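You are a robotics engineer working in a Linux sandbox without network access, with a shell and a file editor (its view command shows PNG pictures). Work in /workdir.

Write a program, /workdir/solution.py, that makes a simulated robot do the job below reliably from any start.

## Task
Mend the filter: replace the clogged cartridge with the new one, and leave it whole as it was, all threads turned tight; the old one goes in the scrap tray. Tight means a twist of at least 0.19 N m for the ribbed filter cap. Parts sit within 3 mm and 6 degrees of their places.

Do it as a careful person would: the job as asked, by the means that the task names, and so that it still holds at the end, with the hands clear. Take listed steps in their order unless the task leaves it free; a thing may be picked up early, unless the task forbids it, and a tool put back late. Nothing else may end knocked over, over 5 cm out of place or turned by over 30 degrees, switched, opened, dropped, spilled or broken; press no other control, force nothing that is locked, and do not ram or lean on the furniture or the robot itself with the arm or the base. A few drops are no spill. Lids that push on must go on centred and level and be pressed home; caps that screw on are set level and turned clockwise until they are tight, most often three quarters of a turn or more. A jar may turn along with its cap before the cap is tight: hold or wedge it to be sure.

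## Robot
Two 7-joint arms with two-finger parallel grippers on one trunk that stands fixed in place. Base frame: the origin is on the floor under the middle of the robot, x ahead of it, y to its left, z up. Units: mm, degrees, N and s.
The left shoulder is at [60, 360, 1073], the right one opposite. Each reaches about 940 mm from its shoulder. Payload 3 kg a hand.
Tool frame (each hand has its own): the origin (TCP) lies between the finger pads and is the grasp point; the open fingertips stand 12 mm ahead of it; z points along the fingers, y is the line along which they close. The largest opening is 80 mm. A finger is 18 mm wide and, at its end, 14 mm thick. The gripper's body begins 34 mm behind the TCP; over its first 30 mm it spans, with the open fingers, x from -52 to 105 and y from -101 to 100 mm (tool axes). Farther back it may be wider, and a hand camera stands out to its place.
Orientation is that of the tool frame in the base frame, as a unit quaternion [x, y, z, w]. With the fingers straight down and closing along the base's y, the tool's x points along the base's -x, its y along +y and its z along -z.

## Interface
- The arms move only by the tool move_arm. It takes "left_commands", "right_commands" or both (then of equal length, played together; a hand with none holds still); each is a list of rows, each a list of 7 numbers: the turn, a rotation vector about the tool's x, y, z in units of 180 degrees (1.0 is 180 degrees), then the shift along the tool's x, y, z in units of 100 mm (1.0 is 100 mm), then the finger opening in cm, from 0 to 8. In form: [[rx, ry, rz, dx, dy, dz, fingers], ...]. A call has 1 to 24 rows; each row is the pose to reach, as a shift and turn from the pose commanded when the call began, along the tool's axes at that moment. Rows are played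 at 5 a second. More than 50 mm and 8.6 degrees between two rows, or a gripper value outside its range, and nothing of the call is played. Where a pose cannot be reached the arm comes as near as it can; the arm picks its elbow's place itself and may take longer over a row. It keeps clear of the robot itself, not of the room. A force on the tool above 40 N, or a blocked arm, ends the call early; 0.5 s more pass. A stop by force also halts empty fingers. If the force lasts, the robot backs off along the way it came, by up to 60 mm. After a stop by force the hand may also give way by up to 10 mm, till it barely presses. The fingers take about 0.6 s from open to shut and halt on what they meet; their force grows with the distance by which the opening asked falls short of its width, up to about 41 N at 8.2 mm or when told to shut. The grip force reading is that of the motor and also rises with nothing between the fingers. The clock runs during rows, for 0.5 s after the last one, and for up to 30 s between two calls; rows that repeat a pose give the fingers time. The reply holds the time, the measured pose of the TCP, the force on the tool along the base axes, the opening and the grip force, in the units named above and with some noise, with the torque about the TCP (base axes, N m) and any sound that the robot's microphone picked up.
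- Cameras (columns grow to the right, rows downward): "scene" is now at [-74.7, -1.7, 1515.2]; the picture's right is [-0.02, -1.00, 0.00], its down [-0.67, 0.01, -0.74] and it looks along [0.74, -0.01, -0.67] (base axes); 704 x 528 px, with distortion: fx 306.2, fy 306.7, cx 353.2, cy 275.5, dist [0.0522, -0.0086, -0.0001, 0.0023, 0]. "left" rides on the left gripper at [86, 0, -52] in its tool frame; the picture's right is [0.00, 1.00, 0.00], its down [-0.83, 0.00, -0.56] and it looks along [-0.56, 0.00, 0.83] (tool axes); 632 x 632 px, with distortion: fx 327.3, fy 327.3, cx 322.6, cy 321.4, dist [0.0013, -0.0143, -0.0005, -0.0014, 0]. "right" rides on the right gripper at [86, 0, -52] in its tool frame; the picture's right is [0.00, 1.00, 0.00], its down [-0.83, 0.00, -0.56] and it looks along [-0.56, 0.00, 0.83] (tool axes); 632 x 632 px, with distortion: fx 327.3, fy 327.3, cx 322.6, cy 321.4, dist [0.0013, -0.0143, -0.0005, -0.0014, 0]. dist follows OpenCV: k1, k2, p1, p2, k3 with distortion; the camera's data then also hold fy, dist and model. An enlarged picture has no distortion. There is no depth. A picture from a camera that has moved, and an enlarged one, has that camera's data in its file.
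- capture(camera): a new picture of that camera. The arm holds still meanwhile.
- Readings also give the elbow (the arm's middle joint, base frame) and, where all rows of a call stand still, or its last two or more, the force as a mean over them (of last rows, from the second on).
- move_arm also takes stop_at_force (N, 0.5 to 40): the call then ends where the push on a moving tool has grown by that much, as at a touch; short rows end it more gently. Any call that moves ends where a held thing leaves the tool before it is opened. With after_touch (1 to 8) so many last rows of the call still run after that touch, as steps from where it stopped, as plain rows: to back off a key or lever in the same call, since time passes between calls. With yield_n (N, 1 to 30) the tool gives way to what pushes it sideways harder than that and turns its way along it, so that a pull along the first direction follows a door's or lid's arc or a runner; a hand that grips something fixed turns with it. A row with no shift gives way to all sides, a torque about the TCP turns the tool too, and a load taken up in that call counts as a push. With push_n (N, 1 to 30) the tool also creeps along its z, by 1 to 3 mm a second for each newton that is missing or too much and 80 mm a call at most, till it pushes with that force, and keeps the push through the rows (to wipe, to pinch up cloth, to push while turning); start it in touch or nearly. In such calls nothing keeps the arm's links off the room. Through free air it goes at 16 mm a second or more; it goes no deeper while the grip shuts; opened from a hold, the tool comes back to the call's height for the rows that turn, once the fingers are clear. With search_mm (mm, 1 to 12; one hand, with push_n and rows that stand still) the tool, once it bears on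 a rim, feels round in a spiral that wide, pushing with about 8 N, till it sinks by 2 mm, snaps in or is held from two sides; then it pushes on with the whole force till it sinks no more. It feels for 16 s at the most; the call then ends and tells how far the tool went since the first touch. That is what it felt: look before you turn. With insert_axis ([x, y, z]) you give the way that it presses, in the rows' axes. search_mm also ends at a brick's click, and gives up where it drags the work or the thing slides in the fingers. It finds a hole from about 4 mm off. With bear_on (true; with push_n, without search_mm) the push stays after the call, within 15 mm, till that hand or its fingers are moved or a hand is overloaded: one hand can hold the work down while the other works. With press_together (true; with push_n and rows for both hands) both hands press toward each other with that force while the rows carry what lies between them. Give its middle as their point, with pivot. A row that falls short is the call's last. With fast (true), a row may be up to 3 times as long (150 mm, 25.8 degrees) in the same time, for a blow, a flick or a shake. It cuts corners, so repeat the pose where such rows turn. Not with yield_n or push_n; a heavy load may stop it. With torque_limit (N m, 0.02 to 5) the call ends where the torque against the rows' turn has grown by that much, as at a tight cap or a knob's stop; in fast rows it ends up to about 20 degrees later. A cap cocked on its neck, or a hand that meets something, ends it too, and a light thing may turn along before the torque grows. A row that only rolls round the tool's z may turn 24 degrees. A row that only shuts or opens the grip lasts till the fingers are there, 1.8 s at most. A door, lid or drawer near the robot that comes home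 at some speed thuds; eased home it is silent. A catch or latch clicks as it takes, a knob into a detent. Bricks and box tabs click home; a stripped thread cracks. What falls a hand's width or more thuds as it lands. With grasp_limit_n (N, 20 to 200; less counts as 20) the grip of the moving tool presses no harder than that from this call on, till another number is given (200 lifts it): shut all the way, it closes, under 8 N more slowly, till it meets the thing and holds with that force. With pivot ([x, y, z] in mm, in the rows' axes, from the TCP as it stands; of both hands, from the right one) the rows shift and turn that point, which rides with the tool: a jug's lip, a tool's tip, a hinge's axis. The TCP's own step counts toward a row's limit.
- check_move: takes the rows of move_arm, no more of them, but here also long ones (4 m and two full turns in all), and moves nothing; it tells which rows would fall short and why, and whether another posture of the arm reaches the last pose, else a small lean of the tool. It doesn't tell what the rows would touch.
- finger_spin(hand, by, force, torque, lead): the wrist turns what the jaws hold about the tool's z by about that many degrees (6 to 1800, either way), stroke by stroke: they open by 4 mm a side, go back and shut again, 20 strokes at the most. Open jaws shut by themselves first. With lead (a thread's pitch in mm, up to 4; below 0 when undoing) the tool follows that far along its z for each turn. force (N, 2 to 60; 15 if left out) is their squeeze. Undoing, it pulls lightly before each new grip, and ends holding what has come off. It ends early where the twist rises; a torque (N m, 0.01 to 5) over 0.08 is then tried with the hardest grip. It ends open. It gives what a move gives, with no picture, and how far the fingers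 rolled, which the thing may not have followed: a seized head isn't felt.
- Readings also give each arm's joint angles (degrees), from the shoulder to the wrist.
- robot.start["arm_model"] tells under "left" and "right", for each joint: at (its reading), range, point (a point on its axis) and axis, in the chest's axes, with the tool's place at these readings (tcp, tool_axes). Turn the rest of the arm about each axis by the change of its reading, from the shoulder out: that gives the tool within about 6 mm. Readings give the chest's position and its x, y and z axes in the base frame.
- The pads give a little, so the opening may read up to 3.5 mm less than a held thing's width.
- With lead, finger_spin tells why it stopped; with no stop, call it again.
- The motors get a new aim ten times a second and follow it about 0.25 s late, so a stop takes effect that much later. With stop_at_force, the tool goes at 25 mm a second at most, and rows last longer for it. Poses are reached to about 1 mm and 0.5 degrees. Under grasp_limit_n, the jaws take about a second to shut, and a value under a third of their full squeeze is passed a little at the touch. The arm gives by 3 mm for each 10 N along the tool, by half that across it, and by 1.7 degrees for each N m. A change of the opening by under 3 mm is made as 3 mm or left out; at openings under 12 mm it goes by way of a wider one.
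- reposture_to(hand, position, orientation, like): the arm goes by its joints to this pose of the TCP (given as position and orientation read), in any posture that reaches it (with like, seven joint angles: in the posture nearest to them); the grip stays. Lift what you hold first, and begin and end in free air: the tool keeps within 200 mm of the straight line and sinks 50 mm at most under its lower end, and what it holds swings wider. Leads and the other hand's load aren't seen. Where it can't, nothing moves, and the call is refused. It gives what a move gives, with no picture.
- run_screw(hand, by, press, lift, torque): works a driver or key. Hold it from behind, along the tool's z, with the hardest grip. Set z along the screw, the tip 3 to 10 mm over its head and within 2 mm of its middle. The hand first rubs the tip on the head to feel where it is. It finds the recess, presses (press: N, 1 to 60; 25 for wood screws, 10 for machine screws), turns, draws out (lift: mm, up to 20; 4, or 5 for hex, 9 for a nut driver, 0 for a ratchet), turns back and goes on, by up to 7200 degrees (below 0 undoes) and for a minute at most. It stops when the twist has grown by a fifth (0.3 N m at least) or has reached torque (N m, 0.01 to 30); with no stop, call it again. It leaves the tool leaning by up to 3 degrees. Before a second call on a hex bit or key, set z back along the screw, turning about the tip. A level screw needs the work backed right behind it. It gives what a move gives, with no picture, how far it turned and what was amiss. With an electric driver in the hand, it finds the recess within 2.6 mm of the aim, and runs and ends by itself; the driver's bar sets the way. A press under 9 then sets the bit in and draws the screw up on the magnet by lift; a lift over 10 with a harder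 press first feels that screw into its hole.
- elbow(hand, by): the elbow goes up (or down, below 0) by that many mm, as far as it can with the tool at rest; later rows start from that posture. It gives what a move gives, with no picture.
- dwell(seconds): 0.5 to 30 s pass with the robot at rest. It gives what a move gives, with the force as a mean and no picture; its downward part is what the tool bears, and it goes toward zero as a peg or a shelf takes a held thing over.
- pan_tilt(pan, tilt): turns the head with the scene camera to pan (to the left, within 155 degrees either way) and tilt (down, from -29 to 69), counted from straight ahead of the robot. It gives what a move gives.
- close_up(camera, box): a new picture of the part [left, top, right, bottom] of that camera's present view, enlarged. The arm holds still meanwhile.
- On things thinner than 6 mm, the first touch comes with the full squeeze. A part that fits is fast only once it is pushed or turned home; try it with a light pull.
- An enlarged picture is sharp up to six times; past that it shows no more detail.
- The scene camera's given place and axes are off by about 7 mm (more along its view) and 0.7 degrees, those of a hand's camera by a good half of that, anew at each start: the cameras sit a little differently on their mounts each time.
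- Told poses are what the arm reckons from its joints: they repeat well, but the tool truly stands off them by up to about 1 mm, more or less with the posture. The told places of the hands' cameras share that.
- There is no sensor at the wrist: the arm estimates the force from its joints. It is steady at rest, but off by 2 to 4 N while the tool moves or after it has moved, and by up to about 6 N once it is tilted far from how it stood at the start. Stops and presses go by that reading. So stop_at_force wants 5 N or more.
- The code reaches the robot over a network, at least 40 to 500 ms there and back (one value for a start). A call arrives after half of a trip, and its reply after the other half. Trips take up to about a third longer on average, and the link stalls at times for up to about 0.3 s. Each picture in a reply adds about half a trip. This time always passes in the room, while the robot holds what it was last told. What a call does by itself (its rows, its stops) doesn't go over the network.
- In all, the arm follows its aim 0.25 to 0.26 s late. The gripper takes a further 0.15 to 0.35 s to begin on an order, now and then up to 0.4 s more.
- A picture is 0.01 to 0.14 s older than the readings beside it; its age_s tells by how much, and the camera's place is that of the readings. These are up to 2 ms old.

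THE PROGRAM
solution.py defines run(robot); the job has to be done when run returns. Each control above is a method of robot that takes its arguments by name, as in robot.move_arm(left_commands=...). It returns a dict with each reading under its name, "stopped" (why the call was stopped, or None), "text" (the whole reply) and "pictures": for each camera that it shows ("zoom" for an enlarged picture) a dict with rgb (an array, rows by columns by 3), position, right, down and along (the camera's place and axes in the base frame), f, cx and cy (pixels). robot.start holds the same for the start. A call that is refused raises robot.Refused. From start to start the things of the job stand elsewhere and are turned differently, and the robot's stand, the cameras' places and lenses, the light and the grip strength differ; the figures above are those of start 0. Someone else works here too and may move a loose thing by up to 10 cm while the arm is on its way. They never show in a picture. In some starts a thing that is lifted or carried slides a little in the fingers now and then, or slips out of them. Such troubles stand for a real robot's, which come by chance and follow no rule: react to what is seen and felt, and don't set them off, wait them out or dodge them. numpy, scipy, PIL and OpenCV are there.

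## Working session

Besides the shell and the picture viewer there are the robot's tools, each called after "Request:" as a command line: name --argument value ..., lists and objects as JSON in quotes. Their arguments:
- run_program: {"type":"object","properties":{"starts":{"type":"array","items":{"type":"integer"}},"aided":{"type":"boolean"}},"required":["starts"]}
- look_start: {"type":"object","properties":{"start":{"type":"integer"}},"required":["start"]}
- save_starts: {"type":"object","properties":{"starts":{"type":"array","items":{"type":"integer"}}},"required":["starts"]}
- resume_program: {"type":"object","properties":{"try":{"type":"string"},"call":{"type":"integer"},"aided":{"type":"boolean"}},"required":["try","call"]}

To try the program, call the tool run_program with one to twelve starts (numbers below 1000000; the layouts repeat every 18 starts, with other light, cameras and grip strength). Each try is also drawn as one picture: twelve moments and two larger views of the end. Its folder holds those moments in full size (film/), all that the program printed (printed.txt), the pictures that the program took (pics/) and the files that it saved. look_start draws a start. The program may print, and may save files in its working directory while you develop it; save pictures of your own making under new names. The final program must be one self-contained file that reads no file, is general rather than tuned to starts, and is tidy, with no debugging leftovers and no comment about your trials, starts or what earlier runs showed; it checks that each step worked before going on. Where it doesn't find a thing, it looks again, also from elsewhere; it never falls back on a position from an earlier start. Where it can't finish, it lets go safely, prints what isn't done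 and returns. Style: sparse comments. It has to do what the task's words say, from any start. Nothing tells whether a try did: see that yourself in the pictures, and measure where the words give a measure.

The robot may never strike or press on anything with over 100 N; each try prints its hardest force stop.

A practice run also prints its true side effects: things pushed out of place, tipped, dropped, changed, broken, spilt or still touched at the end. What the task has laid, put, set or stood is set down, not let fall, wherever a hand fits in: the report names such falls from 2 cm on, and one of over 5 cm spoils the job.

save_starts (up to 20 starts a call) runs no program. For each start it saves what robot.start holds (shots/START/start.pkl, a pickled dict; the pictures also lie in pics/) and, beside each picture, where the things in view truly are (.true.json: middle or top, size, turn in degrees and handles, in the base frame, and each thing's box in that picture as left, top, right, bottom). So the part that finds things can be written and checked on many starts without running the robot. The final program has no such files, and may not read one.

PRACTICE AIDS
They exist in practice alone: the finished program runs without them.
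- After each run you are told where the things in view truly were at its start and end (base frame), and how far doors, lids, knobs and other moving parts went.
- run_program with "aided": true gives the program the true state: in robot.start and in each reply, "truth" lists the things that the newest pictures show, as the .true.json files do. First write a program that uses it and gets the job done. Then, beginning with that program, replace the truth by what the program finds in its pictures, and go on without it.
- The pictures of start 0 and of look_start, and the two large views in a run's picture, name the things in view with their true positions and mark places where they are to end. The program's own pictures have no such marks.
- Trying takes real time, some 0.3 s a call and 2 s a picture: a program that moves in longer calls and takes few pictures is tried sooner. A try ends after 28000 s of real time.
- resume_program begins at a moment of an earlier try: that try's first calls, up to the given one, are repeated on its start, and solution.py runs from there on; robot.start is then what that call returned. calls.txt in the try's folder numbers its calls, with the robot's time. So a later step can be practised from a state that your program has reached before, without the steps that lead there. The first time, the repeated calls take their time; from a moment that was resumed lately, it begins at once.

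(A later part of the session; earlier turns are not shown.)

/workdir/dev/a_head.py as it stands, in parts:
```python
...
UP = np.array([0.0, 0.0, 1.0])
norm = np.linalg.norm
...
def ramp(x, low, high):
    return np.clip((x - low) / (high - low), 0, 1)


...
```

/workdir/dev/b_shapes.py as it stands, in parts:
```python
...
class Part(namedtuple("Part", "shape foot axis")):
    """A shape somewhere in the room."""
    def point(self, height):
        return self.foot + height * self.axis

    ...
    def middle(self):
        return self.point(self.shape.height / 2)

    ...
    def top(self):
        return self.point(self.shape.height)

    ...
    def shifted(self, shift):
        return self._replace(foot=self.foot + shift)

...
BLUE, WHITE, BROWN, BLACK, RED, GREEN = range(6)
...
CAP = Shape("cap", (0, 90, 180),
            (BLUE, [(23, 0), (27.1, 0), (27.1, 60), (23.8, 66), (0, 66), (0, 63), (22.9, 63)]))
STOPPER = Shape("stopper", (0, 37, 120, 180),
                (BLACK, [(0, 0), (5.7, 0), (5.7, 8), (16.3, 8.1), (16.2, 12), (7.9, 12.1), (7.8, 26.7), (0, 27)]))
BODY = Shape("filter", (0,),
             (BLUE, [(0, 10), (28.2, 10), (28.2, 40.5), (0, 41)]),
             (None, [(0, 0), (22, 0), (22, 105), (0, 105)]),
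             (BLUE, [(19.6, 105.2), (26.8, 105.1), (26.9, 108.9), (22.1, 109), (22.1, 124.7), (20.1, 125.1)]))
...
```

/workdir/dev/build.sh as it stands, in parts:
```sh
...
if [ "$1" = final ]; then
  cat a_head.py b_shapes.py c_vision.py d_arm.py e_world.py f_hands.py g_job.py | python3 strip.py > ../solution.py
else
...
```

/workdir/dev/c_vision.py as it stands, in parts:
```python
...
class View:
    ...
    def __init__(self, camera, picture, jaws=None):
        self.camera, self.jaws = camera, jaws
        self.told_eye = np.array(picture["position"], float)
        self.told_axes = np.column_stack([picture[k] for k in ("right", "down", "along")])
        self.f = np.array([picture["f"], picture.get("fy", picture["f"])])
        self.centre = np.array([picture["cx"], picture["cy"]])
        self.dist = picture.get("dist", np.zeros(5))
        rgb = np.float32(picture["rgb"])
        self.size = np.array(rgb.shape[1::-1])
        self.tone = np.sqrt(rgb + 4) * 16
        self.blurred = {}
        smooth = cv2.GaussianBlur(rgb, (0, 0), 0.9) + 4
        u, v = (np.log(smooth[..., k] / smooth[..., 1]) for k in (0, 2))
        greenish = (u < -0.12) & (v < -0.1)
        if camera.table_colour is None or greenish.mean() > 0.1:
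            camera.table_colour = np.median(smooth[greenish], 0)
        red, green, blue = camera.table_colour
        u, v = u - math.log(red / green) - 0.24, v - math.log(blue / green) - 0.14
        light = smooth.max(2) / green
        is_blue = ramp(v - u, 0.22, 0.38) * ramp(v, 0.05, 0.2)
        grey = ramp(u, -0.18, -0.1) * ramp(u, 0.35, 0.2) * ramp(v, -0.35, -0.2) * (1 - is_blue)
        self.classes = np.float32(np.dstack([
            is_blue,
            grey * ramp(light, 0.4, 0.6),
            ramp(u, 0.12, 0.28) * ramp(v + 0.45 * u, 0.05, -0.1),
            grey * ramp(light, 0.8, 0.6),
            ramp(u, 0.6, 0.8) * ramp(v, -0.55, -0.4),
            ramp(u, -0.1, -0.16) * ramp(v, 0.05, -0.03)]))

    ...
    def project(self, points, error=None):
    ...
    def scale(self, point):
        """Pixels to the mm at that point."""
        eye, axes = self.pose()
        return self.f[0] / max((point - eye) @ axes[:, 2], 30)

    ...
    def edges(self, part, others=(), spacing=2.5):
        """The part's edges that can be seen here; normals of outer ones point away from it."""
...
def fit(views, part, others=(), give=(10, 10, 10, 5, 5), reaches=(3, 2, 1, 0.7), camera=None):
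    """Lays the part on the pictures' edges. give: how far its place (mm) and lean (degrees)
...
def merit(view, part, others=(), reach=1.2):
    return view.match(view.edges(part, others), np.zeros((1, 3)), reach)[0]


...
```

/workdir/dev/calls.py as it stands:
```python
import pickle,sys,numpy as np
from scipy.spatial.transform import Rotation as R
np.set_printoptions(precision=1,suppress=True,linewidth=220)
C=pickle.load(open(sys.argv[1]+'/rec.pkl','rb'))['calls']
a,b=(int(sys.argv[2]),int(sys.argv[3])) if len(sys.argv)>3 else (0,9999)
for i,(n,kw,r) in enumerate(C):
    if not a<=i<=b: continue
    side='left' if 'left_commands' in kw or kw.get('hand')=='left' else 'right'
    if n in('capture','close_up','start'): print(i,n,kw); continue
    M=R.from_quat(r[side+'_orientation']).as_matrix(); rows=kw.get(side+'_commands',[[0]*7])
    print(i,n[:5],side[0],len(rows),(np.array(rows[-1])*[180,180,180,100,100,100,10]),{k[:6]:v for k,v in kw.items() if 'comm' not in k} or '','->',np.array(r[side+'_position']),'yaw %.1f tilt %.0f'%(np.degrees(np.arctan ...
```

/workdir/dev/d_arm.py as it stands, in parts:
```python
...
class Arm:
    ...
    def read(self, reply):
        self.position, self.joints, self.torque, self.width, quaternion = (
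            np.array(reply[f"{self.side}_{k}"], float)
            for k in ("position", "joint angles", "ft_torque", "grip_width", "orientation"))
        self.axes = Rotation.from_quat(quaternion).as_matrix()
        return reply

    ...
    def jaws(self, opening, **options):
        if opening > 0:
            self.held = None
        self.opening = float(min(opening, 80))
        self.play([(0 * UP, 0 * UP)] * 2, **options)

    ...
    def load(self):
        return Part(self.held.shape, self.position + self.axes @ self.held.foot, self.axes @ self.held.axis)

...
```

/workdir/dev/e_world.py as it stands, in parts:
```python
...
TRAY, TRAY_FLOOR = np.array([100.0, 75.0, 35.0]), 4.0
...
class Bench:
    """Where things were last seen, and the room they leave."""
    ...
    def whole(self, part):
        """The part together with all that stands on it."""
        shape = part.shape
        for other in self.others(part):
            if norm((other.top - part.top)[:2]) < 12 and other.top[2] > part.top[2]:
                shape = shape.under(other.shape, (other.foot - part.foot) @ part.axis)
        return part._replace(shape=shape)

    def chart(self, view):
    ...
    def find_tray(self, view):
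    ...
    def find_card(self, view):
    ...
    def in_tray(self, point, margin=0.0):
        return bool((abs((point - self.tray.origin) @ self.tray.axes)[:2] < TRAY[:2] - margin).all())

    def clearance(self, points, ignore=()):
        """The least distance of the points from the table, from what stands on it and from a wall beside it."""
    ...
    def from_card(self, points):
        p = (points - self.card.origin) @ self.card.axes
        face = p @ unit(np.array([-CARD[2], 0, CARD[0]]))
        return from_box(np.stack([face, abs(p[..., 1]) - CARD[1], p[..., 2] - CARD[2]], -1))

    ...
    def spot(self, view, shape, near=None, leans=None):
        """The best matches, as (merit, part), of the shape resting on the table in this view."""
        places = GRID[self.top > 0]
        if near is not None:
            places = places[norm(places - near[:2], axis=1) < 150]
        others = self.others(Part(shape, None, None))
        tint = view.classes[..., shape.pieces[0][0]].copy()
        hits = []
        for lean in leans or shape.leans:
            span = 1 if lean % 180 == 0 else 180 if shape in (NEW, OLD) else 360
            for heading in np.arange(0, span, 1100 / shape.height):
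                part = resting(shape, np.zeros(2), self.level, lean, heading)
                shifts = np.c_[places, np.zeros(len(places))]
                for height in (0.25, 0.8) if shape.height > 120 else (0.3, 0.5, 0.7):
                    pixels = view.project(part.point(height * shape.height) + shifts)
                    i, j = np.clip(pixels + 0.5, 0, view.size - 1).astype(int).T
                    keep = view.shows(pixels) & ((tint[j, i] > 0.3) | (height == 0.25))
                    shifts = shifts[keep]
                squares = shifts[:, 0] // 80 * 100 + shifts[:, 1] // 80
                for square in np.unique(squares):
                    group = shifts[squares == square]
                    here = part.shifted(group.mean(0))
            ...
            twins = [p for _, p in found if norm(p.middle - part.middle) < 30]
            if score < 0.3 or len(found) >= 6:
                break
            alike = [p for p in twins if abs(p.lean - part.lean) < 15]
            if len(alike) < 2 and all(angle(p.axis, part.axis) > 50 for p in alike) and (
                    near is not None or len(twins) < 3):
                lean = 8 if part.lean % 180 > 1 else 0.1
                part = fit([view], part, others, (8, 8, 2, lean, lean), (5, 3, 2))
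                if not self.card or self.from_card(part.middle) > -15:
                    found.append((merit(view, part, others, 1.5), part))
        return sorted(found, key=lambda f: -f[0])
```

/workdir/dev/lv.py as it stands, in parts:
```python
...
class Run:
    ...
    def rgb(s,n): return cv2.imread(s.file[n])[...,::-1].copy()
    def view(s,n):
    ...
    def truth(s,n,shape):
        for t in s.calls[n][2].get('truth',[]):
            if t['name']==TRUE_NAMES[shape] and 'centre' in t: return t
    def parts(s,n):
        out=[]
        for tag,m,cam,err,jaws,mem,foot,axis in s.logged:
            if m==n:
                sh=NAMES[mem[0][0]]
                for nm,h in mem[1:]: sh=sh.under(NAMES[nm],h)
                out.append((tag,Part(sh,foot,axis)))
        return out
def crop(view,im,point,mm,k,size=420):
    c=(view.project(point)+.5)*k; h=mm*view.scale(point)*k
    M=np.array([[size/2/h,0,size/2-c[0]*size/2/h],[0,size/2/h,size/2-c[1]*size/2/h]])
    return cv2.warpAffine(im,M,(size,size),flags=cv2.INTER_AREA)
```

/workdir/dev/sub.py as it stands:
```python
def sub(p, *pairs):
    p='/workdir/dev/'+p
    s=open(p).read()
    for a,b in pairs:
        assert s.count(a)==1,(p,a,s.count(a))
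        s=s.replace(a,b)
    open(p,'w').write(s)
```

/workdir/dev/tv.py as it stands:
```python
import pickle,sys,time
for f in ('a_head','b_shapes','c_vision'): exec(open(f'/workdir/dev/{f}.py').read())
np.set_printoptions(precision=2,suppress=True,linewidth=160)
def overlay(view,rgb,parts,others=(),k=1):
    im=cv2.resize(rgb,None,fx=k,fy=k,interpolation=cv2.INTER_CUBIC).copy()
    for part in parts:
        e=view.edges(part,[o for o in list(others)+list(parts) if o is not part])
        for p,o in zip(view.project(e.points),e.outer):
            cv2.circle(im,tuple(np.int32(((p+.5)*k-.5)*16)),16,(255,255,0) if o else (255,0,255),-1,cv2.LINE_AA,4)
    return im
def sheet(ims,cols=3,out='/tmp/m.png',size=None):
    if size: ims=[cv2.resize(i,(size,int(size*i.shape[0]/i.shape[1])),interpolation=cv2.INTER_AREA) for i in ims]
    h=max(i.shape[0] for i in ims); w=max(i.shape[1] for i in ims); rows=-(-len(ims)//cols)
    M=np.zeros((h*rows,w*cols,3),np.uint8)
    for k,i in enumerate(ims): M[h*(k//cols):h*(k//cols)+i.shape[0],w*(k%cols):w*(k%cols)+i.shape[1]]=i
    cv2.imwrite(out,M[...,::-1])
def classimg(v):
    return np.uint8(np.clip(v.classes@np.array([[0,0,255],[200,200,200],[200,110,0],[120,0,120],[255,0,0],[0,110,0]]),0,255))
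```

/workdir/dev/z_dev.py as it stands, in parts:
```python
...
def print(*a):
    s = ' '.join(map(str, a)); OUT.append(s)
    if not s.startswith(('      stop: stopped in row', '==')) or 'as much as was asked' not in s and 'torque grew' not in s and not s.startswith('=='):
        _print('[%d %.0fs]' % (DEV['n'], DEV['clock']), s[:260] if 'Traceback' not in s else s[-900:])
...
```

Request:
run_program --starts '[100,101,102,103,104,105]' --aided true

```text
start 100: the program ran to its end; ended at 1196 s after 471 calls; force stops 0; side effects: none; picture: runs/019_start100/film.png
truly, at the start (base frame, mm): washer filter body middle [738.0, 26.0, 802.0], turned -122.0 degrees; cartridge middle [886.0, -87.0, 794.0], turned -103.0 degrees; ribbed filter cap middle [738.0, 26.0, 882.0], turned -122.0 degrees; clogged cartridge middle [738.0, 26.0, 837.0], turned -122.0 degrees; scrap tray top [670.0, 360.0, 744.0], turned -90.0 degrees; scrap tray middle [670.0, 360.0, 757.0], turned -90.0 degrees
truly, at the end (base frame, mm): washer filter body middle [738.0, 26.0, 802.0], turned -122.0 degrees; cartridge middle [738.0, 26.0, 837.0], turned -93.0 degrees; cartridge stopper middle [724.0, 329.0, 757.0], turned -101.0 degrees; ribbed filter cap middle [700.0, -150.0, 773.0], turned -136.0 degrees; clogged cartridge middle [677.0, 362.0, 798.0], turned -89.0 degrees; scrap tray top [670.0, 360.0, 744.0], turned -90.0 degrees; scrap tray middle [670.0, 360.0, 757.0], turned -90.0 degrees
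[163 384s]       extra 163 {'heard': 'thud'}
[165 387s] TEST DROP {'shape': ('stopper', False), 'skip': -1, 'done': True} 4 16 [693. 279. 919.]
[165 387s] Trouble: the stopper slipped out of the fingers.
[209 502s] Trouble: the stopper is nowhere to be seen.
[252 616s] Trouble: the stopper is nowhere to be seen.
[295 730s] Trouble: the stopper is nowhere to be seen.
[338 844s] Trouble: the stopper is nowhere to be seen.
[381 957s] Trouble: the stopper is nowhere to be seen.
[424 1072s] Trouble: the stopper is nowhere to be seen.
[467 1185s] Trouble: the stopper is nowhere to be seen.
[471 1196s] Not done: find dropped parts, insert stopper, put cap on, tighten, check.
[471 1196s] cpu 145 clock 1195.6 MB 397

start 101: the program ran to its end; ended at 700 s after 289 calls; force stops 0; side effects: none; picture: runs/019_start101/film.png
truly, at the start (base frame, mm): washer filter body middle [725.0, -40.0, 802.0], turned -174.0 degrees; cartridge middle [622.0, -254.0, 794.0], turned 5.0 degrees; ribbed filter cap middle [725.0, -40.0, 882.0], turned -174.0 degrees; clogged cartridge middle [725.0, -40.0, 837.0], turned -174.0 degrees; scrap tray top [670.0, 260.0, 744.0], turned -90.0 degrees; scrap tray middle [670.0, 260.0, 757.0], turned -90.0 degrees
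truly, at the end (base frame, mm): washer filter body middle [725.0, -40.0, 802.0], turned -174.0 degrees; cartridge middle [725.0, -40.0, 837.0], turned 25.0 degrees; ribbed filter cap middle [725.0, -40.0, 882.0], turned -173.0 degrees; clogged cartridge middle [674.0, 267.0, 798.0], turned -163.0 degrees; scrap tray top [670.0, 260.0, 744.0], turned -90.0 degrees
[164 395s] TEST DROP {'shape': ('stopper', False), 'skip': -1, 'done': True} 3 4 [674. 267. 930.]
[164 395s] Trouble: the stopper slipped out of the fingers.
[289 700s] The filter is mended.
[289 700s] cpu 21 clock 699.8 MB 398

start 102: the program ran to its end; ended at 631 s after 299 calls; force stops 0; side effects: none; picture: runs/019_start102/film.png
truly, at the start (base frame, mm): washer filter body middle [689.0, -165.0, 802.0], turned -15.0 degrees; cartridge middle [515.0, -397.0, 794.0], turned -129.0 degrees; ribbed filter cap middle [689.0, -165.0, 882.0], turned -15.0 degrees; clogged cartridge middle [689.0, -165.0, 837.0], turned -15.0 degrees; scrap tray top [620.0, 210.0, 744.0], turned -90.0 degrees; scrap tray middle [620.0, 210.0, 757.0], turned -90.0 degrees
truly, at the end (base frame, mm): washer filter body middle [689.0, -165.0, 802.0], turned -15.0 degrees; cartridge middle [688.0, -166.0, 837.0], turned -108.0 degrees; cartridge stopper middle [688.0, -166.0, 896.0], turned -17.0 degrees; ribbed filter cap middle [689.0, -165.0, 882.0], turned -24.0 degrees; clogged cartridge middle [622.0, 215.0, 798.0], turned 10.0 degrees; scrap tray top [620.0, 210.0, 744.0], turned -90.0 degrees; scrap tray middle [620.0, 210.0, 757.0], turned -90.0 degrees
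[171 366s] TEST DROP {'shape': ('stopper', False), 'skip': -1, 'done': True} 4 5 [ 689. -166.  928.]
[171 366s] Trouble: the stopper slipped out of the fingers.
[299 631s] The filter is mended.
[299 631s] cpu 23 clock 631.0 MB 399

start 103: the program ran to its end; ended at 619 s after 295 calls; force stops 0; side effects: none; picture: runs/019_start103/film.png
truly, at the start (base frame, mm): washer filter body middle [686.0, 8.0, 802.0], turned -77.0 degrees; cartridge middle [647.0, -194.0, 794.0], turned -155.0 degrees; ribbed filter cap middle [686.0, 8.0, 882.0], turned -77.0 degrees; clogged cartridge middle [686.0, 8.0, 837.0], turned -77.0 degrees; scrap tray top [620.0, 310.0, 744.0], turned -90.0 degrees; scrap tray middle [620.0, 310.0, 757.0], turned -90.0 degrees
truly, at the end (base frame, mm): washer filter body middle [686.0, 7.0, 802.0], turned -77.0 degrees; cartridge middle [685.0, 7.0, 837.0], turned -146.0 degrees; ribbed filter cap middle [686.0, 7.0, 882.0], turned -97.0 degrees; clogged cartridge middle [617.0, 315.0, 798.0], turned -45.0 degrees; scrap tray top [620.0, 310.0, 744.0], turned -90.0 degrees; scrap tray middle [620.0, 310.0, 757.0], turned -90.0 degrees
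[167 345s] TEST DROP {'shape': ('stopper', False), 'skip': -1, 'done': True} 2 4 [616. 315. 920.]
[167 345s] Trouble: the stopper slipped out of the fingers.
[295 619s] The filter is mended.
[295 619s] cpu 21 clock 619.3 MB 402

start 104: the program ran to its end; ended at 848 s after 342 calls; force stops 0; side effects: none; picture: runs/019_start104/film.png
truly, at the start (base frame, mm): washer filter body middle [655.0, 52.0, 802.0], turned -103.0 degrees; cartridge middle [605.0, -134.0, 794.0], turned -36.0 degrees; ribbed filter cap middle [655.0, 52.0, 882.0], turned -103.0 degrees; clogged cartridge middle [655.0, 52.0, 837.0], turned -103.0 degrees; scrap tray top [670.0, 310.0, 744.0], turned -90.0 degrees; scrap tray middle [670.0, 310.0, 757.0], turned -90.0 degrees; filter leaflet middle [952.0, -164.0, 873.0], turned -87.0 degrees
truly, at the end (base frame, mm): washer filter body middle [655.0, 52.0, 802.0], turned -103.0 degrees; cartridge middle [656.0, 51.0, 837.0], turned -3.0 degrees; cartridge stopper middle [490.0, 85.0, 754.0], turned -113.0 degrees; ribbed filter cap middle [730.0, -90.0, 773.0], turned 9.0 degrees; clogged cartridge middle [672.0, 314.0, 798.0], turned -80.0 degrees; scrap tray top [670.0, 310.0, 744.0], turned -90.0 degrees; scrap tray middle [670.0, 310.0, 757.0], turned -90.0 degrees
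[166 377s] TEST DROP {'shape': ('stopper', False), 'skip': -1, 'done': True} 13 13 [654.  49. 950.]
[166 377s] Trouble: the stopper slipped out of the fingers.
[201 473s]       extra 201 {'heard': 'thud'}
[270 667s] Trouble: the new cartridge is nowhere to be seen.
[287 713s] Trouble: the stopper cannot be gripped where it is.
[297 737s] Trouble: the stopper cannot be gripped where it is.
[307 761s] Trouble: the stopper cannot be gripped where it is.
[317 785s] Trouble: the stopper cannot be gripped where it is.
[327 810s] Trouble: the stopper cannot be gripped where it is.
[337 835s] Trouble: the stopper cannot be gripped where it is.
[342 848s] Not done: insert stopper, put cap on, tighten, check.
[342 848s] cpu 90 clock 848.0 MB 402

start 105: the program ran to its end; ended at 649 s after 295 calls; force stops 0; side effects: none; picture: runs/019_start105/film.png
truly, at the start (base frame, mm): washer filter body middle [638.0, -130.0, 802.0], turned -72.0 degrees; cartridge middle [505.0, -172.0, 794.0], turned -9.0 degrees; ribbed filter cap middle [638.0, -130.0, 882.0], turned -72.0 degrees; clogged cartridge middle [638.0, -130.0, 837.0], turned -72.0 degrees; scrap tray top [620.0, 210.0, 744.0], turned -90.0 degrees; scrap tray middle [620.0, 210.0, 757.0], turned -90.0 degrees; filter leaflet middle [856.0, -164.0, 873.0], turned -90.0 degrees
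truly, at the end (base frame, mm): washer filter body middle [638.0, -130.0, 802.0], turned -72.0 degrees; cartridge middle [638.0, -130.0, 837.0], turned -2.0 degrees; ribbed filter cap middle [638.0, -130.0, 882.0], turned -83.0 degrees; clogged cartridge middle [617.0, 214.0, 798.0], turned -47.0 degrees; scrap tray top [620.0, 210.0, 744.0], turned -90.0 degrees; scrap tray middle [620.0, 210.0, 757.0], turned -90.0 degrees
[167 362s] TEST DROP {'shape': ('stopper', False), 'skip': -1, 'done': True} 3 5 [ 636. -131.  926.]
[167 362s] Trouble: the stopper slipped out of the fingers.
[295 649s] The filter is mended.
[295 649s] cpu 23 clock 648.6 MB 402
```

```bash
cd /workdir; sed -n '/TEST DROP/,$p' runs/019_start100/log.txt | cut -c1-170 | head -32; echo; sed -n '/TEST DROP/,$p' runs/019_start104/log.txt | cut -c1-170 | head -90
```

```text
TEST DROP {'shape': ('stopper', False), 'skip': -1, 'done': True} 4 16 [693. 279. 919.]
Trouble: the stopper slipped out of the fingers.
173  405s first   filter+ [738.  27. 802.] 0* err [-0.2  0.6  0.5] 0* [0.75]
175  410s study   filter+ [738.  26. 803.] 0* err [ 0.2 -0.1  1.4] 0* [0.7  0.69]
175  410s seated  stopper [738.  26. 912.] 0* err [  14.3 -303.5  155.5] 120* [ 0.05  0.05  0.16 -0.33 15.15]
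175  410s seated  new car [738.  25. 838.] 0* err [-0.4 -0.6  0.9] 0* [ 0.69  0.71 -0.82 -0.64 -0.02]
175  410s FIND_DROPPED_PARTS 
180  425s first   old car [678. 361. 797.] 0* err [ 0.6 -1.  -1. ] 0* [0.8]
182  430s study   old car [678. 362. 798.] 0* err [ 0.6 -0.2 -0.2] 0* [0.78 0.72]
182  430s seated  stopper [678. 362. 855.] 1* err [-46.3  33.2  98.5] 120* [ 0.    0.02  0.24  0.   -1.8 ]
184  435s first   stopper [726. 327. 754.] 121* err [ 1.6 -1.5 -3.4] 120* [0.25 0.28 0.   0.   0.   0.   0.  ]
191  446s sighted stopper [905. 608. 754.] 117* err [181.3 279.3  -3.4] 120* 0.46
191  446s sighted stopper [900. 606. 754.] 180* err [175.8 277.4  -3.4] 120* 0.46
191  446s sighted stopper [ 908. -570.  754.] 117* err [ 184.5 -898.6   -3.3] 120* 0.44
191  446s sighted stopper [910. 612. 754.] 0* err [185.7 283.   -3.4] 120* 0.43
191  446s sighted stopper [861. 589. 754.] 37* err [137.4 260.   -3. ] 120* 0.41
191  446s sighted stopper [866. 593. 754.] 119* err [142.2 263.7  -3.4] 120* 0.4
191  446s sighted stopper [865. 590. 753.] 120* err [141.  261.   -3.6] 120* 0.4
191  446s sighted stopper [874. 587. 753.] 116* err [149.9 257.9  -3.8] 120* 0.37
191  446s sighted stopper [873. 588. 754.] 42* err [149.1 258.8  -2.9] 120* 0.37
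191  446s sighted stopper [ 900. -568.  753.] 121* err [ 176.  -897.2   -3.7] 120* 0.37
191  446s sighted stopper [ 902. -569.  754.] 37* err [ 177.8 -898.2   -2.6] 120* 0.35
191  446s sighted stopper [880. 586. 753.] 122* err [156.1 256.6  -3.8] 120* 0.28
191  446s sighted stopper [748.  63. 754.] 118* err [  23.7 -266.4   -3.4] 120* 0.24
191  446s sighted stopper [736.  56. 754.] 0* err [  12.5 -272.9   -3.4] 120* 0.23
191  446s sighted stopper [739.  60. 754.] 122* err [  14.7 -268.6   -3.3] 120* 0.19
Trouble: the stopper is nowhere to be seen.
214  513s first   filter+ [738.  27. 803.] 0* err [-0.4  0.6  0.7] 0* [0.76]
216  518s study   filter+ [738.  26. 803.] 0* err [-0.1 -0.1  1.4] 0* [0.7  0.68]
216  518s seated  stopper [738.  26. 912.] 0* err [  14.2 -303.4  155.4] 120* [ 0.05  0.05  0.28 -0.26 15.01]
216  518s seated  new car [737.  25. 838.] 0* err [-0.7 -0.6  0.9] 0* [ 0.7   0.7  -0.95 -0.77  0.02]
216  518s FIND_DROPPED_PARTS 

TEST DROP {'shape': ('stopper', False), 'skip': -1, 'done': True} 13 13 [654.  49. 950.]
Trouble: the stopper slipped out of the fingers.
174  396s first   filter+ [655.  52. 804.] 0* err [0.3 0.2 1.7] 0* [0.62]
176  401s study   filter+ [656.  51. 805.] 0* err [ 0.6 -0.6  3.5] 0* [0.62 0.54]
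176  401s seated  stopper [656.  52. 896.] 0* err [ 6.8  3.2 -8.7] 0* [ 0.2   0.42  0.29  0.74 -3.07]
176  401s seated  new car [656.  51. 841.] 1* err [0.7 0.  4. ] 0* [ 0.42  0.33  0.5  -1.06  1.09]
176  401s FIND_DROPPED_PARTS 
181  416s first   old car [672. 312. 797.] 0* err [ 0.  -2.1 -0.9] 0* [0.8]
183  421s study   old car [672. 313. 798.] 0* err [ 0.1 -1.2 -0.2] 0* [0.77 0.71]
183  421s seated  stopper [672. 313. 857.] 1* err [ 22.6 263.7 -47.6] 0* [ 0.    0.   -0.01 -0.19  0.12]
185  427s first   stopper+ [655.  51. 754.] 0* err [   5.5    1.7 -150.7] 0* [0.58 0.56]
187  432s study   stopper+ [655.  51. 751.] 0* err [   5.7    1.7 -153.8] 0* [0.52 0.54]
193  449s first   filter [656.  52. 803.] 0* err [0.6 0.1 1.4] 0* [0.61]
195  454s study   filter [656.  52. 805.] 0* err [ 1.  -0.4  2.8] 0* [0.59 0.57]
195  454s seated  new car [656.  51. 840.] 2* err [ 0.7 -0.4  2.6] 0* [ 0.42  0.34 -0.14 -2.51  0.34]
195  454s INSERT_NEW 
200  469s first   new car [606.  87. 757.] 93* err [-49.1  36.4 -79.7] 0* [0.47 0.57 0.52 0.48 0.39 0.31 0.24]
      extra 201 {'heard': 'thud'}
202  473s first   new car [710.  64. 758.] 96* err [ 54.5  13.5 -79.1] 0* [0.53 0.59 0.51 0.49 0.47 0.42 0.31]
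204  476s first   new car [610.  86. 758.] 95* err [-46.2  35.3 -79.3] 0* [0.48 0.65 0.49 0.48 0.45 0.39 0.37]
207  483s study   new car [610.  86. 758.] 99* err [-46.3  35.2 -79.4] 0* [0.64 0.19]
214  492s sighted new car [694.  15. 758.] 84* err [ 38.5 -36.3 -79.3] 0* 0.6
217  512s first   new car [701.  41. 795.] 0* err [ 45.2 -10.2 -41.8] 0* [0.47 0.53 0.49 0.47 0.38 0.35 0.27]
219  515s first   new car [704.  53. 795.] 0* err [ 48.5   1.9 -41.9] 0* [0.63]
221  520s study   new car [705.  54. 795.] 1* err [ 48.7   2.7 -41.7] 0* [0.47 0.05]
221  520s sighted new car [ 893. -307.  757.] 100* err [ 237.4 -358.2  -79.9] 0* 0.6
227  536s first   new car [ 881. -325.  757.] 85* err [ 224.6 -375.7  -79.8] 0* [0.3  0.53 0.51 0.45 0.41 0.4  0.37]
229  542s study   new car [ 881. -325.  757.] 84* err [ 224.6 -375.7  -79.9] 0* [0.53 0.28]
229  542s sighted new car [ 893. -307.  757.] 100* err [ 237.4 -358.3  -79.9] 0* 0.6
229  542s sighted new car [858. -15. 758.] 92* err [201.6 -65.9 -79.4] 0* 0.54
233  552s first   new car [ 866. -113.  795.] 0* err [ 210.5 -163.6  -42.1] 0* [0.48 0.59 0.45 0.44 0.4  0.35 0.25]
237  559s first   new car [ 874. -198.  758.] 89* err [ 217.9 -248.8  -79. ] 0* [0.44 0.46 0.42 0.4  0.32 0.29 0.27]
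239  563s first   new car [ 874. -187.  795.] 0* err [ 217.6 -238.1  -42.2] 0* [0.47 0.49 0.48 0.46 0.44 0.37 0.37]
241  570s study   new car [ 874. -185.  757.] 95* err [ 218.  -235.7  -80.3] 0* [0.43 0.37]
241  570s sighted new car [857. -15. 758.] 92* err [201.4 -66.  -79.3] 0* 0.53
241  570s sighted new car [1111. -386.  757.] 89* err [ 455.  -436.5  -79.6] 0* 0.52
241  570s sighted new car [1111. -385.  757.] 89* err [ 454.7 -436.4  -79.6] 0* 0.5
241  570s sighted new car [1083. -376.  757.] 93* err [ 426.9 -427.3  -79.8] 0* 0.5
241  570s sighted new car [1083. -376.  757.] 93* err [ 427.  -427.2  -79.8] 0* 0.5
241  570s sighted new car [ 866. -157.  758.] 92* err [ 209.7 -207.8  -79.4] 0* 0.48
241  570s sighted new car [594.  37. 758.] 85* err [-62.3 -14.4 -79.5] 0* 0.47
241  570s sighted new car [594.  37. 757.] 84* err [-62.2 -14.1 -79.5] 0* 0.47
241  570s sighted new car [ 866. -157.  758.] 91* err [ 209.9 -208.1  -79.5] 0* 0.47
241  570s sighted new car [604.  80. 757.] 93* err [-52.3  29.4 -79.6] 0* 0.46
241  570s sighted new car [1139. -361.  757.] 90* err [ 482.7 -412.4  -79.7] 0* 0.44
241  570s sighted new car [1035.  529.  757.] 91* err [378.7 478.1 -79.5] 0* 0.42
241  570s sighted new car [ 885. -182.  757.] 88* err [ 228.8 -232.9  -79.7] 0* 0.41
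241  570s sighted new car [1010.  520.  795.] 0* err [354.1 468.5 -42.3] 0* 0.38
264  654s first   new car [ 877. -258.  757.] 91* err [ 221.4 -309.4  -79.6] 0* [0.47 0.49 0.48 0.46 0.45 0.44 0.4 ]
266  658s first   new car [ 880. -304.  758.] 91* err [ 223.9 -355.1  -79. ] 0* [0.51 0.52 0.51 0.48 0.48 0.46 0.45]
268  661s first   new car [ 880. -300.  758.] 87* err [ 223.7 -350.7  -79. ] 0* [0.53 0.49 0.48 0.44 0.44 0.4  0.39]
270  667s study   new car [ 880. -301.  759.] 81* err [ 223.7 -351.9  -78.3] 0* [0.44 0.24]
Trouble: the new cartridge is nowhere to be seen.
275  678s first   filter [655.  52. 804.] 0* err [0.5 0.  2. ] 0* [0.61]
277  683s study   filter [656.  51. 805.] 0* err [ 0.9 -0.6  3.1] 0* [0.6  0.56]
277  683s seated  new car [656.  51. 839.] 0* err [ 0.1 -0.3  2. ] 0* [ 0.72  0.73  0.13 -1.04 -0.58]
281  698s first   filter+ [654.  51. 803.] 0* err [-0.6 -1.4  1.3] 0* [0.73]
283  702s study   filter+ [654.  51. 803.] 0* err [-0.6 -1.3  1.3] 0* [0.6  0.65]
283  702s seated  new car [654.  51. 837.] 0* err [-1.6 -0.3  0.2] 0* [ 0.67  0.71 -0.19  0.4  -0.57]
283  702s INSERT_STOPPER 
285  708s first   stopper++ [654.  51. 751.] 0* err [164.3 -34.4  -3.4] 35* [0.72]
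287  713s study   stopper++ [654.  51. 751.] 0* err [164.5 -34.3  -2.9] 35* [0.59 0.65]
Trouble: the stopper cannot be gripped where it is.
291  722s first   filter+ [654.  50. 803.] 0* err [-0.5 -1.7  0.8] 0* [0.72]
293  727s study   filter+ [654.  50. 803.] 0* err [-0.6 -1.6  0.7] 0* [0.61 0.66]
293  727s seated  new car [654.  51. 837.] 1* err [-1.8 -0.4 -0.3] 0* [ 0.68  0.69 -0.62  1.   -0.49]
293  727s INSERT_STOPPER 
295  732s first   stopper++ [654.  50. 751.] 0* err [164.3 -34.7  -3. ] 35* [0.73]
297  737s study   stopper++ [655.  51. 752.] 0* err [164.5 -34.4  -2.5] 35* [0.61 0.66]
Trouble: the stopper cannot be gripped where it is.
301  746s first   filter+ [654.  50. 803.] 0* err [-0.7 -1.9  0.6] 0* [0.72]
303  751s study   filter+ [654.  50. 803.] 0* err [-0.5 -1.6  1.1] 0* [0.59 0.65]
303  751s seated  new car [654.  51. 837.] 1* err [-1.9 -0.2  0.1] 0* [ 0.67  0.69 -0.92  1.19 -0.58]
303  751s INSERT_STOPPER 
305  756s first   stopper++ [654.  50. 751.] 0* err [164.1 -34.7  -3.1] 35* [0.73]
307  761s study   stopper++ [654.  51. 752.] 0* err [164.3 -34.3  -2.4] 35* [0.59 0.65]
Trouble: the stopper cannot be gripped where it is.
311  770s first   filter+ [654.  50. 803.] 0* err [-0.7 -1.5  0.7] 0* [0.72]
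313  775s study   filter+ [654.  51. 803.] 0* err [-0.6 -1.2  1.1] 0* [0.58 0.65]
313  775s seated  new car [654.  51. 837.] 1* err [-2.  -0.  -0.1] 0* [ 0.68  0.7  -1.08  0.91 -0.68]
313  775s INSERT_STOPPER 
315  780s first   stopper++ [654.  51. 751.] 0* err [164.4 -34.3  -2.8] 35* [0.72]
317  785s study   stopper++ [654.  51. 751.] 0* err [164.5 -34.4  -2.7] 35* [0.62 0.64]
Trouble: the stopper cannot be gripped where it is.
321  794s first   filter+ [655.  50. 803.] 0* err [-0.5 -1.6  0.6] 0* [0.72]
323  800s study   filter+ [655.  51. 803.] 0* err [-0.4 -1.4  0.8] 0* [0.59 0.67]
323  800s seated  new car [654.  51. 837.] 1* err [-1.7 -0.2 -0.4] 0* [ 0.68  0.71 -0.78  0.91 -0.62]
323  800s INSERT_STOPPER 
325  805s first   stopper++ [654.  50. 751.] 0* err [164.4 -34.7  -2.9] 35* [0.73]
327  810s study   stopper++ [655.  51. 752.] 0* err [164.6 -34.5  -2.4] 35* [0.6  0.66]
```

```bash
cd /workdir; cat > /tmp/e3.py <<'E'
exec(open('/workdir/dev/lv.py').read())
r=Run('/workdir/runs/019_start100'); ims=[]
for n in (180,182,184):
    v=r.view(n); t=r.truth(n,STOPPER); ims.append(crop(v,r.rgb(n),np.array(t['centre']),60,1))
    p=v.project(np.array(t['centre'])).astype(int); print(r.rgb(n)[p[1]-6:p[1]+7:6,p[0]-6:p[0]+7:6].reshape(-1,3).tolist(), v.camera.table_colour)
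r=Run('/workdir/runs/019_start104'); im2=[]
for n in (174,176,200):
    v=r.view(n); im2.append(crop(v,r.rgb(n),np.array([655,52,890. if n<200 else 820]),60 if n<200 else 150,1))
cv2.imwrite('/tmp/m.png',np.vstack([np.hstack(ims),np.hstack(im2)])[...,::-1])
E
python3 /tmp/e3.py; python3 dev/calls.py runs/019_start104 196 203 x | cut -c1-200
```

```text
[[18, 16, 14], [8, 6, 4], [7, 3, 2], [31, 32, 28], [13, 11, 9], [22, 20, 17], [22, 21, 19], [29, 29, 27], [25, 25, 20]] [70.31 87.46 67.01]
[[21, 16, 14], [37, 35, 32], [24, 23, 18], [22, 19, 16], [28, 28, 26], [15, 12, 10], [42, 42, 40], [30, 31, 27], [21, 17, 16]] [64.79 81.29 61.21]
[[8, 7, 7], [10, 11, 9], [16, 14, 12], [10, 9, 7], [18, 17, 15], [23, 19, 18], [14, 13, 12], [20, 19, 15], [28, 24, 20]] [73.62 93.19 70.95]
196 move_ r 20 [   0.    -0.    34.7  219.6 -324.9 -184.    55.6]  -> [ 659.7 -339.8 1120.2] yaw -0.1 tilt 0 w 55.6 F [-0.8, -0.1, 0.2] Tz 0.13  
197 repos r 1 [0 0 0 0 0 0 0] {'hand': 'right', 'positi': [659.91, -339.94000000000017, 1120.06], 'like': [2.60421425710813, 7.385880256427312, -0.7138580109417614, 101.91447312088684, 0.0630592748929
198 move_ r 12 [  0.    0.    0.  239.8  -0.9   0.7  55.6]  -> [ 420.1 -340.5 1119.4] yaw -0.1 tilt 0 w 55.6 F [-0.8, -1.5, -0.5] Tz -0.08  
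199 move_ l 24 [   0.4   -0.1  107.4 -234.9 -289.5  171.3   30. ]  -> [655.6  51.1 950.2] yaw -107.4 tilt 0 w 30.0 F [-0.3, -0.8, -0.8] Tz 0.1  
200 capture {'camera': 'left'}
201 move_ l 6 [  0.    0.1  -0.9  19.7 -58.2  43.6  30. ]  -> [605.3  86.7 906.4] yaw -106.4 tilt 0 w 30.0 F [0.9, -1.3, -1.0] Tz 0.07  
202 capture {'camera': 'left'}
203 move_ l 7 [ -0.1   0.   -2.1   7.9 106.9  -3.1  30. ]  -> [710.2  64.  908.5] yaw -104.4 tilt 0 w 30.0 F [-0.7, 0.0, -0.8] Tz 0.09  
```

View /tmp/m.png

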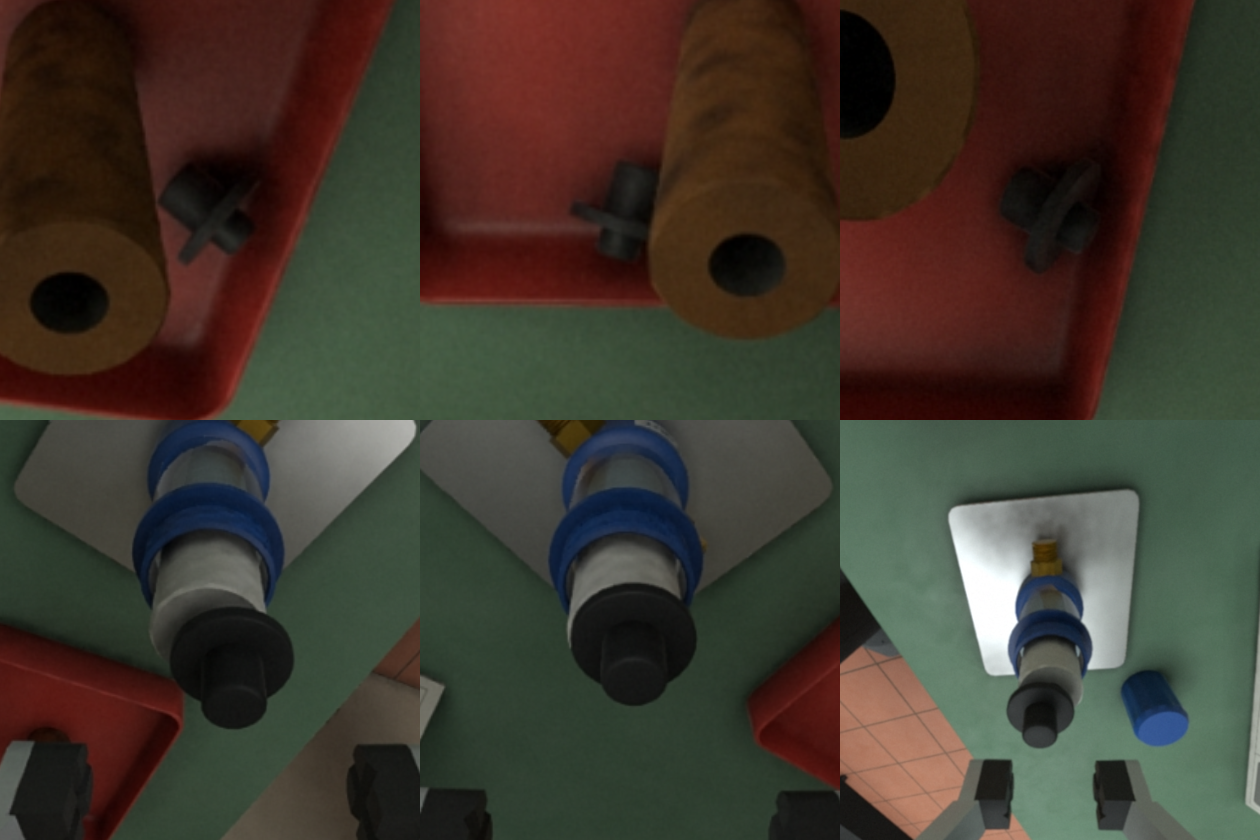

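```bash
cd /workdir; cat dev/tv.py | sed -n '/def overlay/,$p'; cat > /tmp/e3.py <<'E'
exec(open('/workdir/dev/lv.py').read())
r=Run('/workdir/runs/019_start100'); ims=[]
v=r.view(184); p=r.parts(184)[0][1]; old=[q for t,q in r.parts(182) if t=='study'][0]
e=v.edges(p,[old]); print(len(e.points),e.outer.sum(),merit(v,p,[old]),merit(v,p), v.jaws[0], v.eye, old.foot)
p2=fit([v],p.shifted(UP*4),[old],(5,5,1,8,8),(5,3,2,1)); print(merit(v,p2,[old]),merit(v,p2),p2.middle,p2.lean)
t=np.array(r.truth(184,STOPPER)['centre'])
ims=[crop(v,r.rgb(184)*2,t,30,1),crop(v,np.uint8(v.classes[...,[BLACK,RED,BROWN]]*255),t,30,1)]
c=v.project(t)+.5; h=30*v.scale(t)
for q,col in((p,(0,255,0)),):
    e=v.edges(q,[old],1)
    for x,o in zip(v.project(e.points),e.outer): cv2.circle(ims[0],tuple(np.int32((x-c)*210/h+210)),1,col if o else (255,255,0),-1)
cv2.imwrite('/tmp/m.png',np.hstack(ims)[...,::-1])
E
python3 /tmp/e3.py
```

```text
def overlay(view,rgb,parts,others=(),k=1):
    im=cv2.resize(rgb,None,fx=k,fy=k,interpolation=cv2.INTER_CUBIC).copy()
    for part in parts:
        e=view.edges(part,[o for o in list(others)+list(parts) if o is not part])
        for p,o in zip(view.project(e.points),e.outer):
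            cv2.circle(im,tuple(np.int32(((p+.5)*k-.5)*16)),16,(255,255,0) if o else (255,0,255),-1,cv2.LINE_AA,4)
    return im
def sheet(ims,cols=3,out='/tmp/m.png',size=None):
    if size: ims=[cv2.resize(i,(size,int(size*i.shape[0]/i.shape[1])),interpolation=cv2.INTER_AREA) for i in ims]
    h=max(i.shape[0] for i in ims); w=max(i.shape[1] for i in ims); rows=-(-len(ims)//cols)
    M=np.zeros((h*rows,w*cols,3),np.uint8)
    for k,i in enumerate(ims): M[h*(k//cols):h*(k//cols)+i.shape[0],w*(k%cols):w*(k%cols)+i.shape[1]]=i
    cv2.imwrite(out,M[...,::-1])
def classimg(v):
    return np.uint8(np.clip(v.classes@np.array([[0,0,255],[200,200,200],[200,110,0],[120,0,120],[255,0,0],[0,110,0]]),0,255))
136 86 0.21469561998234238 0.21469561998234238 [692.8 278.7 882. ] [689.26 364.1  933.73] [677.63 361.66 743.77]
0.20533151404802188 0.20533151404802188 [724.81 328.39 757.25] 120.0322554655885
```

View /tmp/m.png

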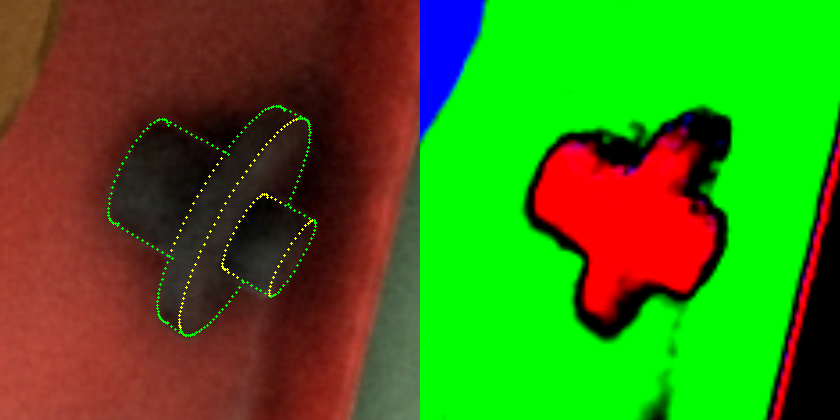

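```bash
cd /workdir; python3 - <<'E'
exec(open('dev/sub.py').read())
sub('c_vision.py',("""        grey = ramp(u, -0.18, -0.1) * ramp(u, 0.35, 0.2) * ramp(v, -0.35, -0.2) * (1 - is_blue)
""","""        grey = ramp(u, -0.18, -0.1) * ramp(v, -0.35, -0.2) * (1 - is_blue)
"""),("            grey * ramp(light, 0.4, 0.6),","            grey * ramp(u, 0.35, 0.2) * ramp(light, 0.4, 0.6),"),
("            grey * ramp(light, 0.8, 0.6),","            grey * ramp(u, 0.85, 0.65) * ramp(light, 0.8, 0.6),"))
E
python3 /tmp/e3.py; cat > /tmp/e4.py <<'E'
exec(open('/workdir/dev/lv.py').read())
r=Run('/workdir/runs/019_start100')
b=Bench(); b.chart(r.view(35)); b.level=741; b.find_tray(r.view(35))
for n in range(176,209):
    if n in r.file:
        v=r.view(n); t=r.truth(n,STOPPER); t0=time.time()
        print(n,v.camera.name,v.size,bool(t),[('%.2f'%s,np.int32(p.middle).tolist(),int(p.lean)) for s,p in b.spot(v,STOPPER)[:3]],'%.1fs'%(time.time()-t0))
E
python3 /tmp/e4.py
```

```text
136 86 0.6649872979452444 0.6649872979452444 [692.8 278.7 882. ] [689.26 364.1  933.73] [677.63 361.66 743.77]
0.6509758261747138 0.6509758261747138 [724.81 328.39 757.25] 120.0322554655885Traceback (most recent call last):
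  File "/tmp/e4.py", line 3, in <module>
    b=Bench(); b.chart(r.view(35)); b.level=741; b.find_tray(r.view(35))
                       ~~~~~~^^^^
  File "<string>", line 17, in view
ValueError: not enough values to unpack (expected 1, got 0)
```

```bash
cd /workdir; cat >> dev/lv.py <<'E'
def bench_of(r,upto):
    b=Bench(); n=[l[1] for l in r.logged if l[0]=='new'][0]; v=r.view(n); b.level=741.; b.chart(v); b.find_card(v); b.find_tray(v)
    return b
E
sed -i 's/^b=Bench.*/b=bench_of(r,0)/' /tmp/e4.py; python3 /tmp/e4.py
```

```text
180 left [632 632] True [('0.58', [724, 326, 754], 117), ('0.46', [474, 305, 755], 40), ('0.39', [474, 305, 754], 120)] 2.2s
182 left [632 632] True [('0.50', [726, 328, 754], 120), ('0.40', [886, 436, 755], 38), ('0.34', [887, 292, 755], 36)] 0.9s
184 left [632 632] True [('0.71', [725, 327, 754], 120), ('0.43', [640, 37, 754], 120), ('0.42', [640, 32, 755], 37)] 2.0s
188 scene [704 528] True [('0.57', [868, 592, 754], 108), ('0.55', [871, 593, 754], 40), ('0.55', [870, 594, 754], 122)] 1.9s
189 scene [704 525] True [('0.45', [730, 326, 754], 119), ('0.34', [868, 586, 754], 118), ('0.34', [872, 587, 754], 41)] 0.7s
190 scene [704 525] True [('0.44', [905, 607, 754], 118), ('0.43', [866, 594, 754], 119), ('0.43', [730, 326, 754], 118)] 1.2s
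191 scene [704 525] True [('0.43', [906, -567, 755], 36), ('0.40', [904, -564, 754], 118), ('0.40', [735, 61, 754], 0)] 1.3s
193 left [632 632] True [('0.62', [728, 327, 754], 122), ('0.32', [853, 265, 755], 39), ('0.31', [857, 265, 755], 38)] 1.5s
195 left [632 632] True [('0.72', [726, 329, 754], 120), ('0.46', [725, 329, 755], 40), ('0.36', [1100, 444, 755], 35)] 0.8s
197 left [632 632] True [('0.48', [727, 329, 755], 35), ('0.40', [730, 333, 754], 117), ('0.36', [926, -175, 755], 41)] 2.6s
199 left [632 632] True [('0.41', [1141, -109, 754], 118), ('0.35', [1140, -109, 755], 37), ('0.31', [1139, -108, 755], 35)] 1.2s
203 right [632 632] True [('0.47', [728, 337, 753], 119), ('0.45', [924, 180, 755], 38), ('0.38', [1194, 526, 755], 120)] 2.8s
205 right [632 632] True [('0.35', [1186, -196, 755], 36), ('0.32', [1187, -193, 755], 40), ('0.31', [1119, -205, 754], 115)] 1.4s
207 right [632 632] True [('0.39', [949, -215, 754], 116), ('0.38', [897, -284, 754], 120), ('0.35', [934, -280, 755], 39)] 1.2s
```

```bash
cd /workdir; python3 - <<'E'
exec(open('dev/sub.py').read())
sub('e_world.py',
("""            if norm((other.top - part.top)[:2]) < 12 and other.top[2] > part.top[2]:
""","""            if part.shape not in (CAP, STOPPER) and norm((other.top - part.top)[:2]) < 20 and other.top[2] > part.top[2]:
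"""),
("""        return bool((abs((point - self.tray.origin) @ self.tray.axes)[:2] < TRAY[:2] - margin).all())
""","""        if not self.tray:
            return np.zeros(point.shape[:-1], bool)
        return (abs((point - self.tray.origin) @ self.tray.axes)[..., :2] < TRAY[:2] - margin).all(-1)
"""),
("""        others = self.others(Part(shape, None, None))
""","""        places = np.c_[places, np.zeros(len(places))]
        places[:, 2] = TRAY_FLOOR * self.in_tray(places)
        others = self.others(Part(shape, None, None))
"""),
("""                shifts = np.c_[places, np.zeros(len(places))]
                for height""","""                shifts = places
                for height"""),
("""                if not self.card or self.from_card(part.middle) > -15:
""","""                if self.clearance(part.middle[None], shape.members) > (-20 if self.card else -8) or BODY in shape.members:
"""))
E
grep -n "in_tray" dev/*.py; python3 - <<'E'
import pickle
C=pickle.load(open('/workdir/runs/019_start104/rec.pkl','rb'))['calls']
for t in C[0][2]['truth']: print(t)
E
```

```text
dev/e_world.py:113:    def in_tray(self, point, margin=0.0):
dev/e_world.py:152:        places[:, 2] = TRAY_FLOOR * self.in_tray(places)
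dev/f_hands.py:315:        colour = RED if self.bench.tray and self.bench.in_tray(goal.middle) else GREEN
dev/g_job.py:32:        return bool(old and self.bench.tray and OLD not in self.unplaced and self.bench.in_tray(old.middle, 15)
{'name': 'washer filter body', 'centre': [655.0, 52.0, 802.0], 'size': [160.0, 150.0, 125.0], 'yaw': -103.0, 'tilt': 0, 'foot_top_z': [740.0, 865.0]}
{'name': 'cartridge', 'centre': [605.0, -134.0, 794.0], 'size': [34.0, 34.0, 108.0], 'yaw': -36.0, 'tilt': 0, 'foot_top_z': [740.0, 848.0]}
{'name': 'ribbed filter cap', 'centre': [655.0, 52.0, 882.0], 'size': [54.0, 54.0, 66.0], 'yaw': -103.0, 'tilt': 0, 'foot_top_z': [849.0, 915.0]}
{'name': 'clogged cartridge', 'centre': [655.0, 52.0, 837.0], 'size': [34.0, 34.0, 108.0], 'yaw': -103.0, 'tilt': 0, 'foot_top_z': [783.0, 891.0]}
{'name': 'scrap tray', 'top': [670.0, 310.0, 744.0], 'size': [194.0, 144.0], 'yaw': -90.0}
{'name': 'scrap tray', 'centre': [670.0, 310.0, 757.0], 'size': [200.0, 150.0, 35.0], 'yaw': -90.0, 'tilt': 0, 'foot_top_z': [740.0, 775.0]}
{'name': 'filter leaflet', 'centre': [952.0, -164.0, 873.0], 'size': [420.0, 193.0, 265.0], 'yaw': -87.0, 'tilt': 0, 'foot_top_z': [740.0, 1005.0]}
```

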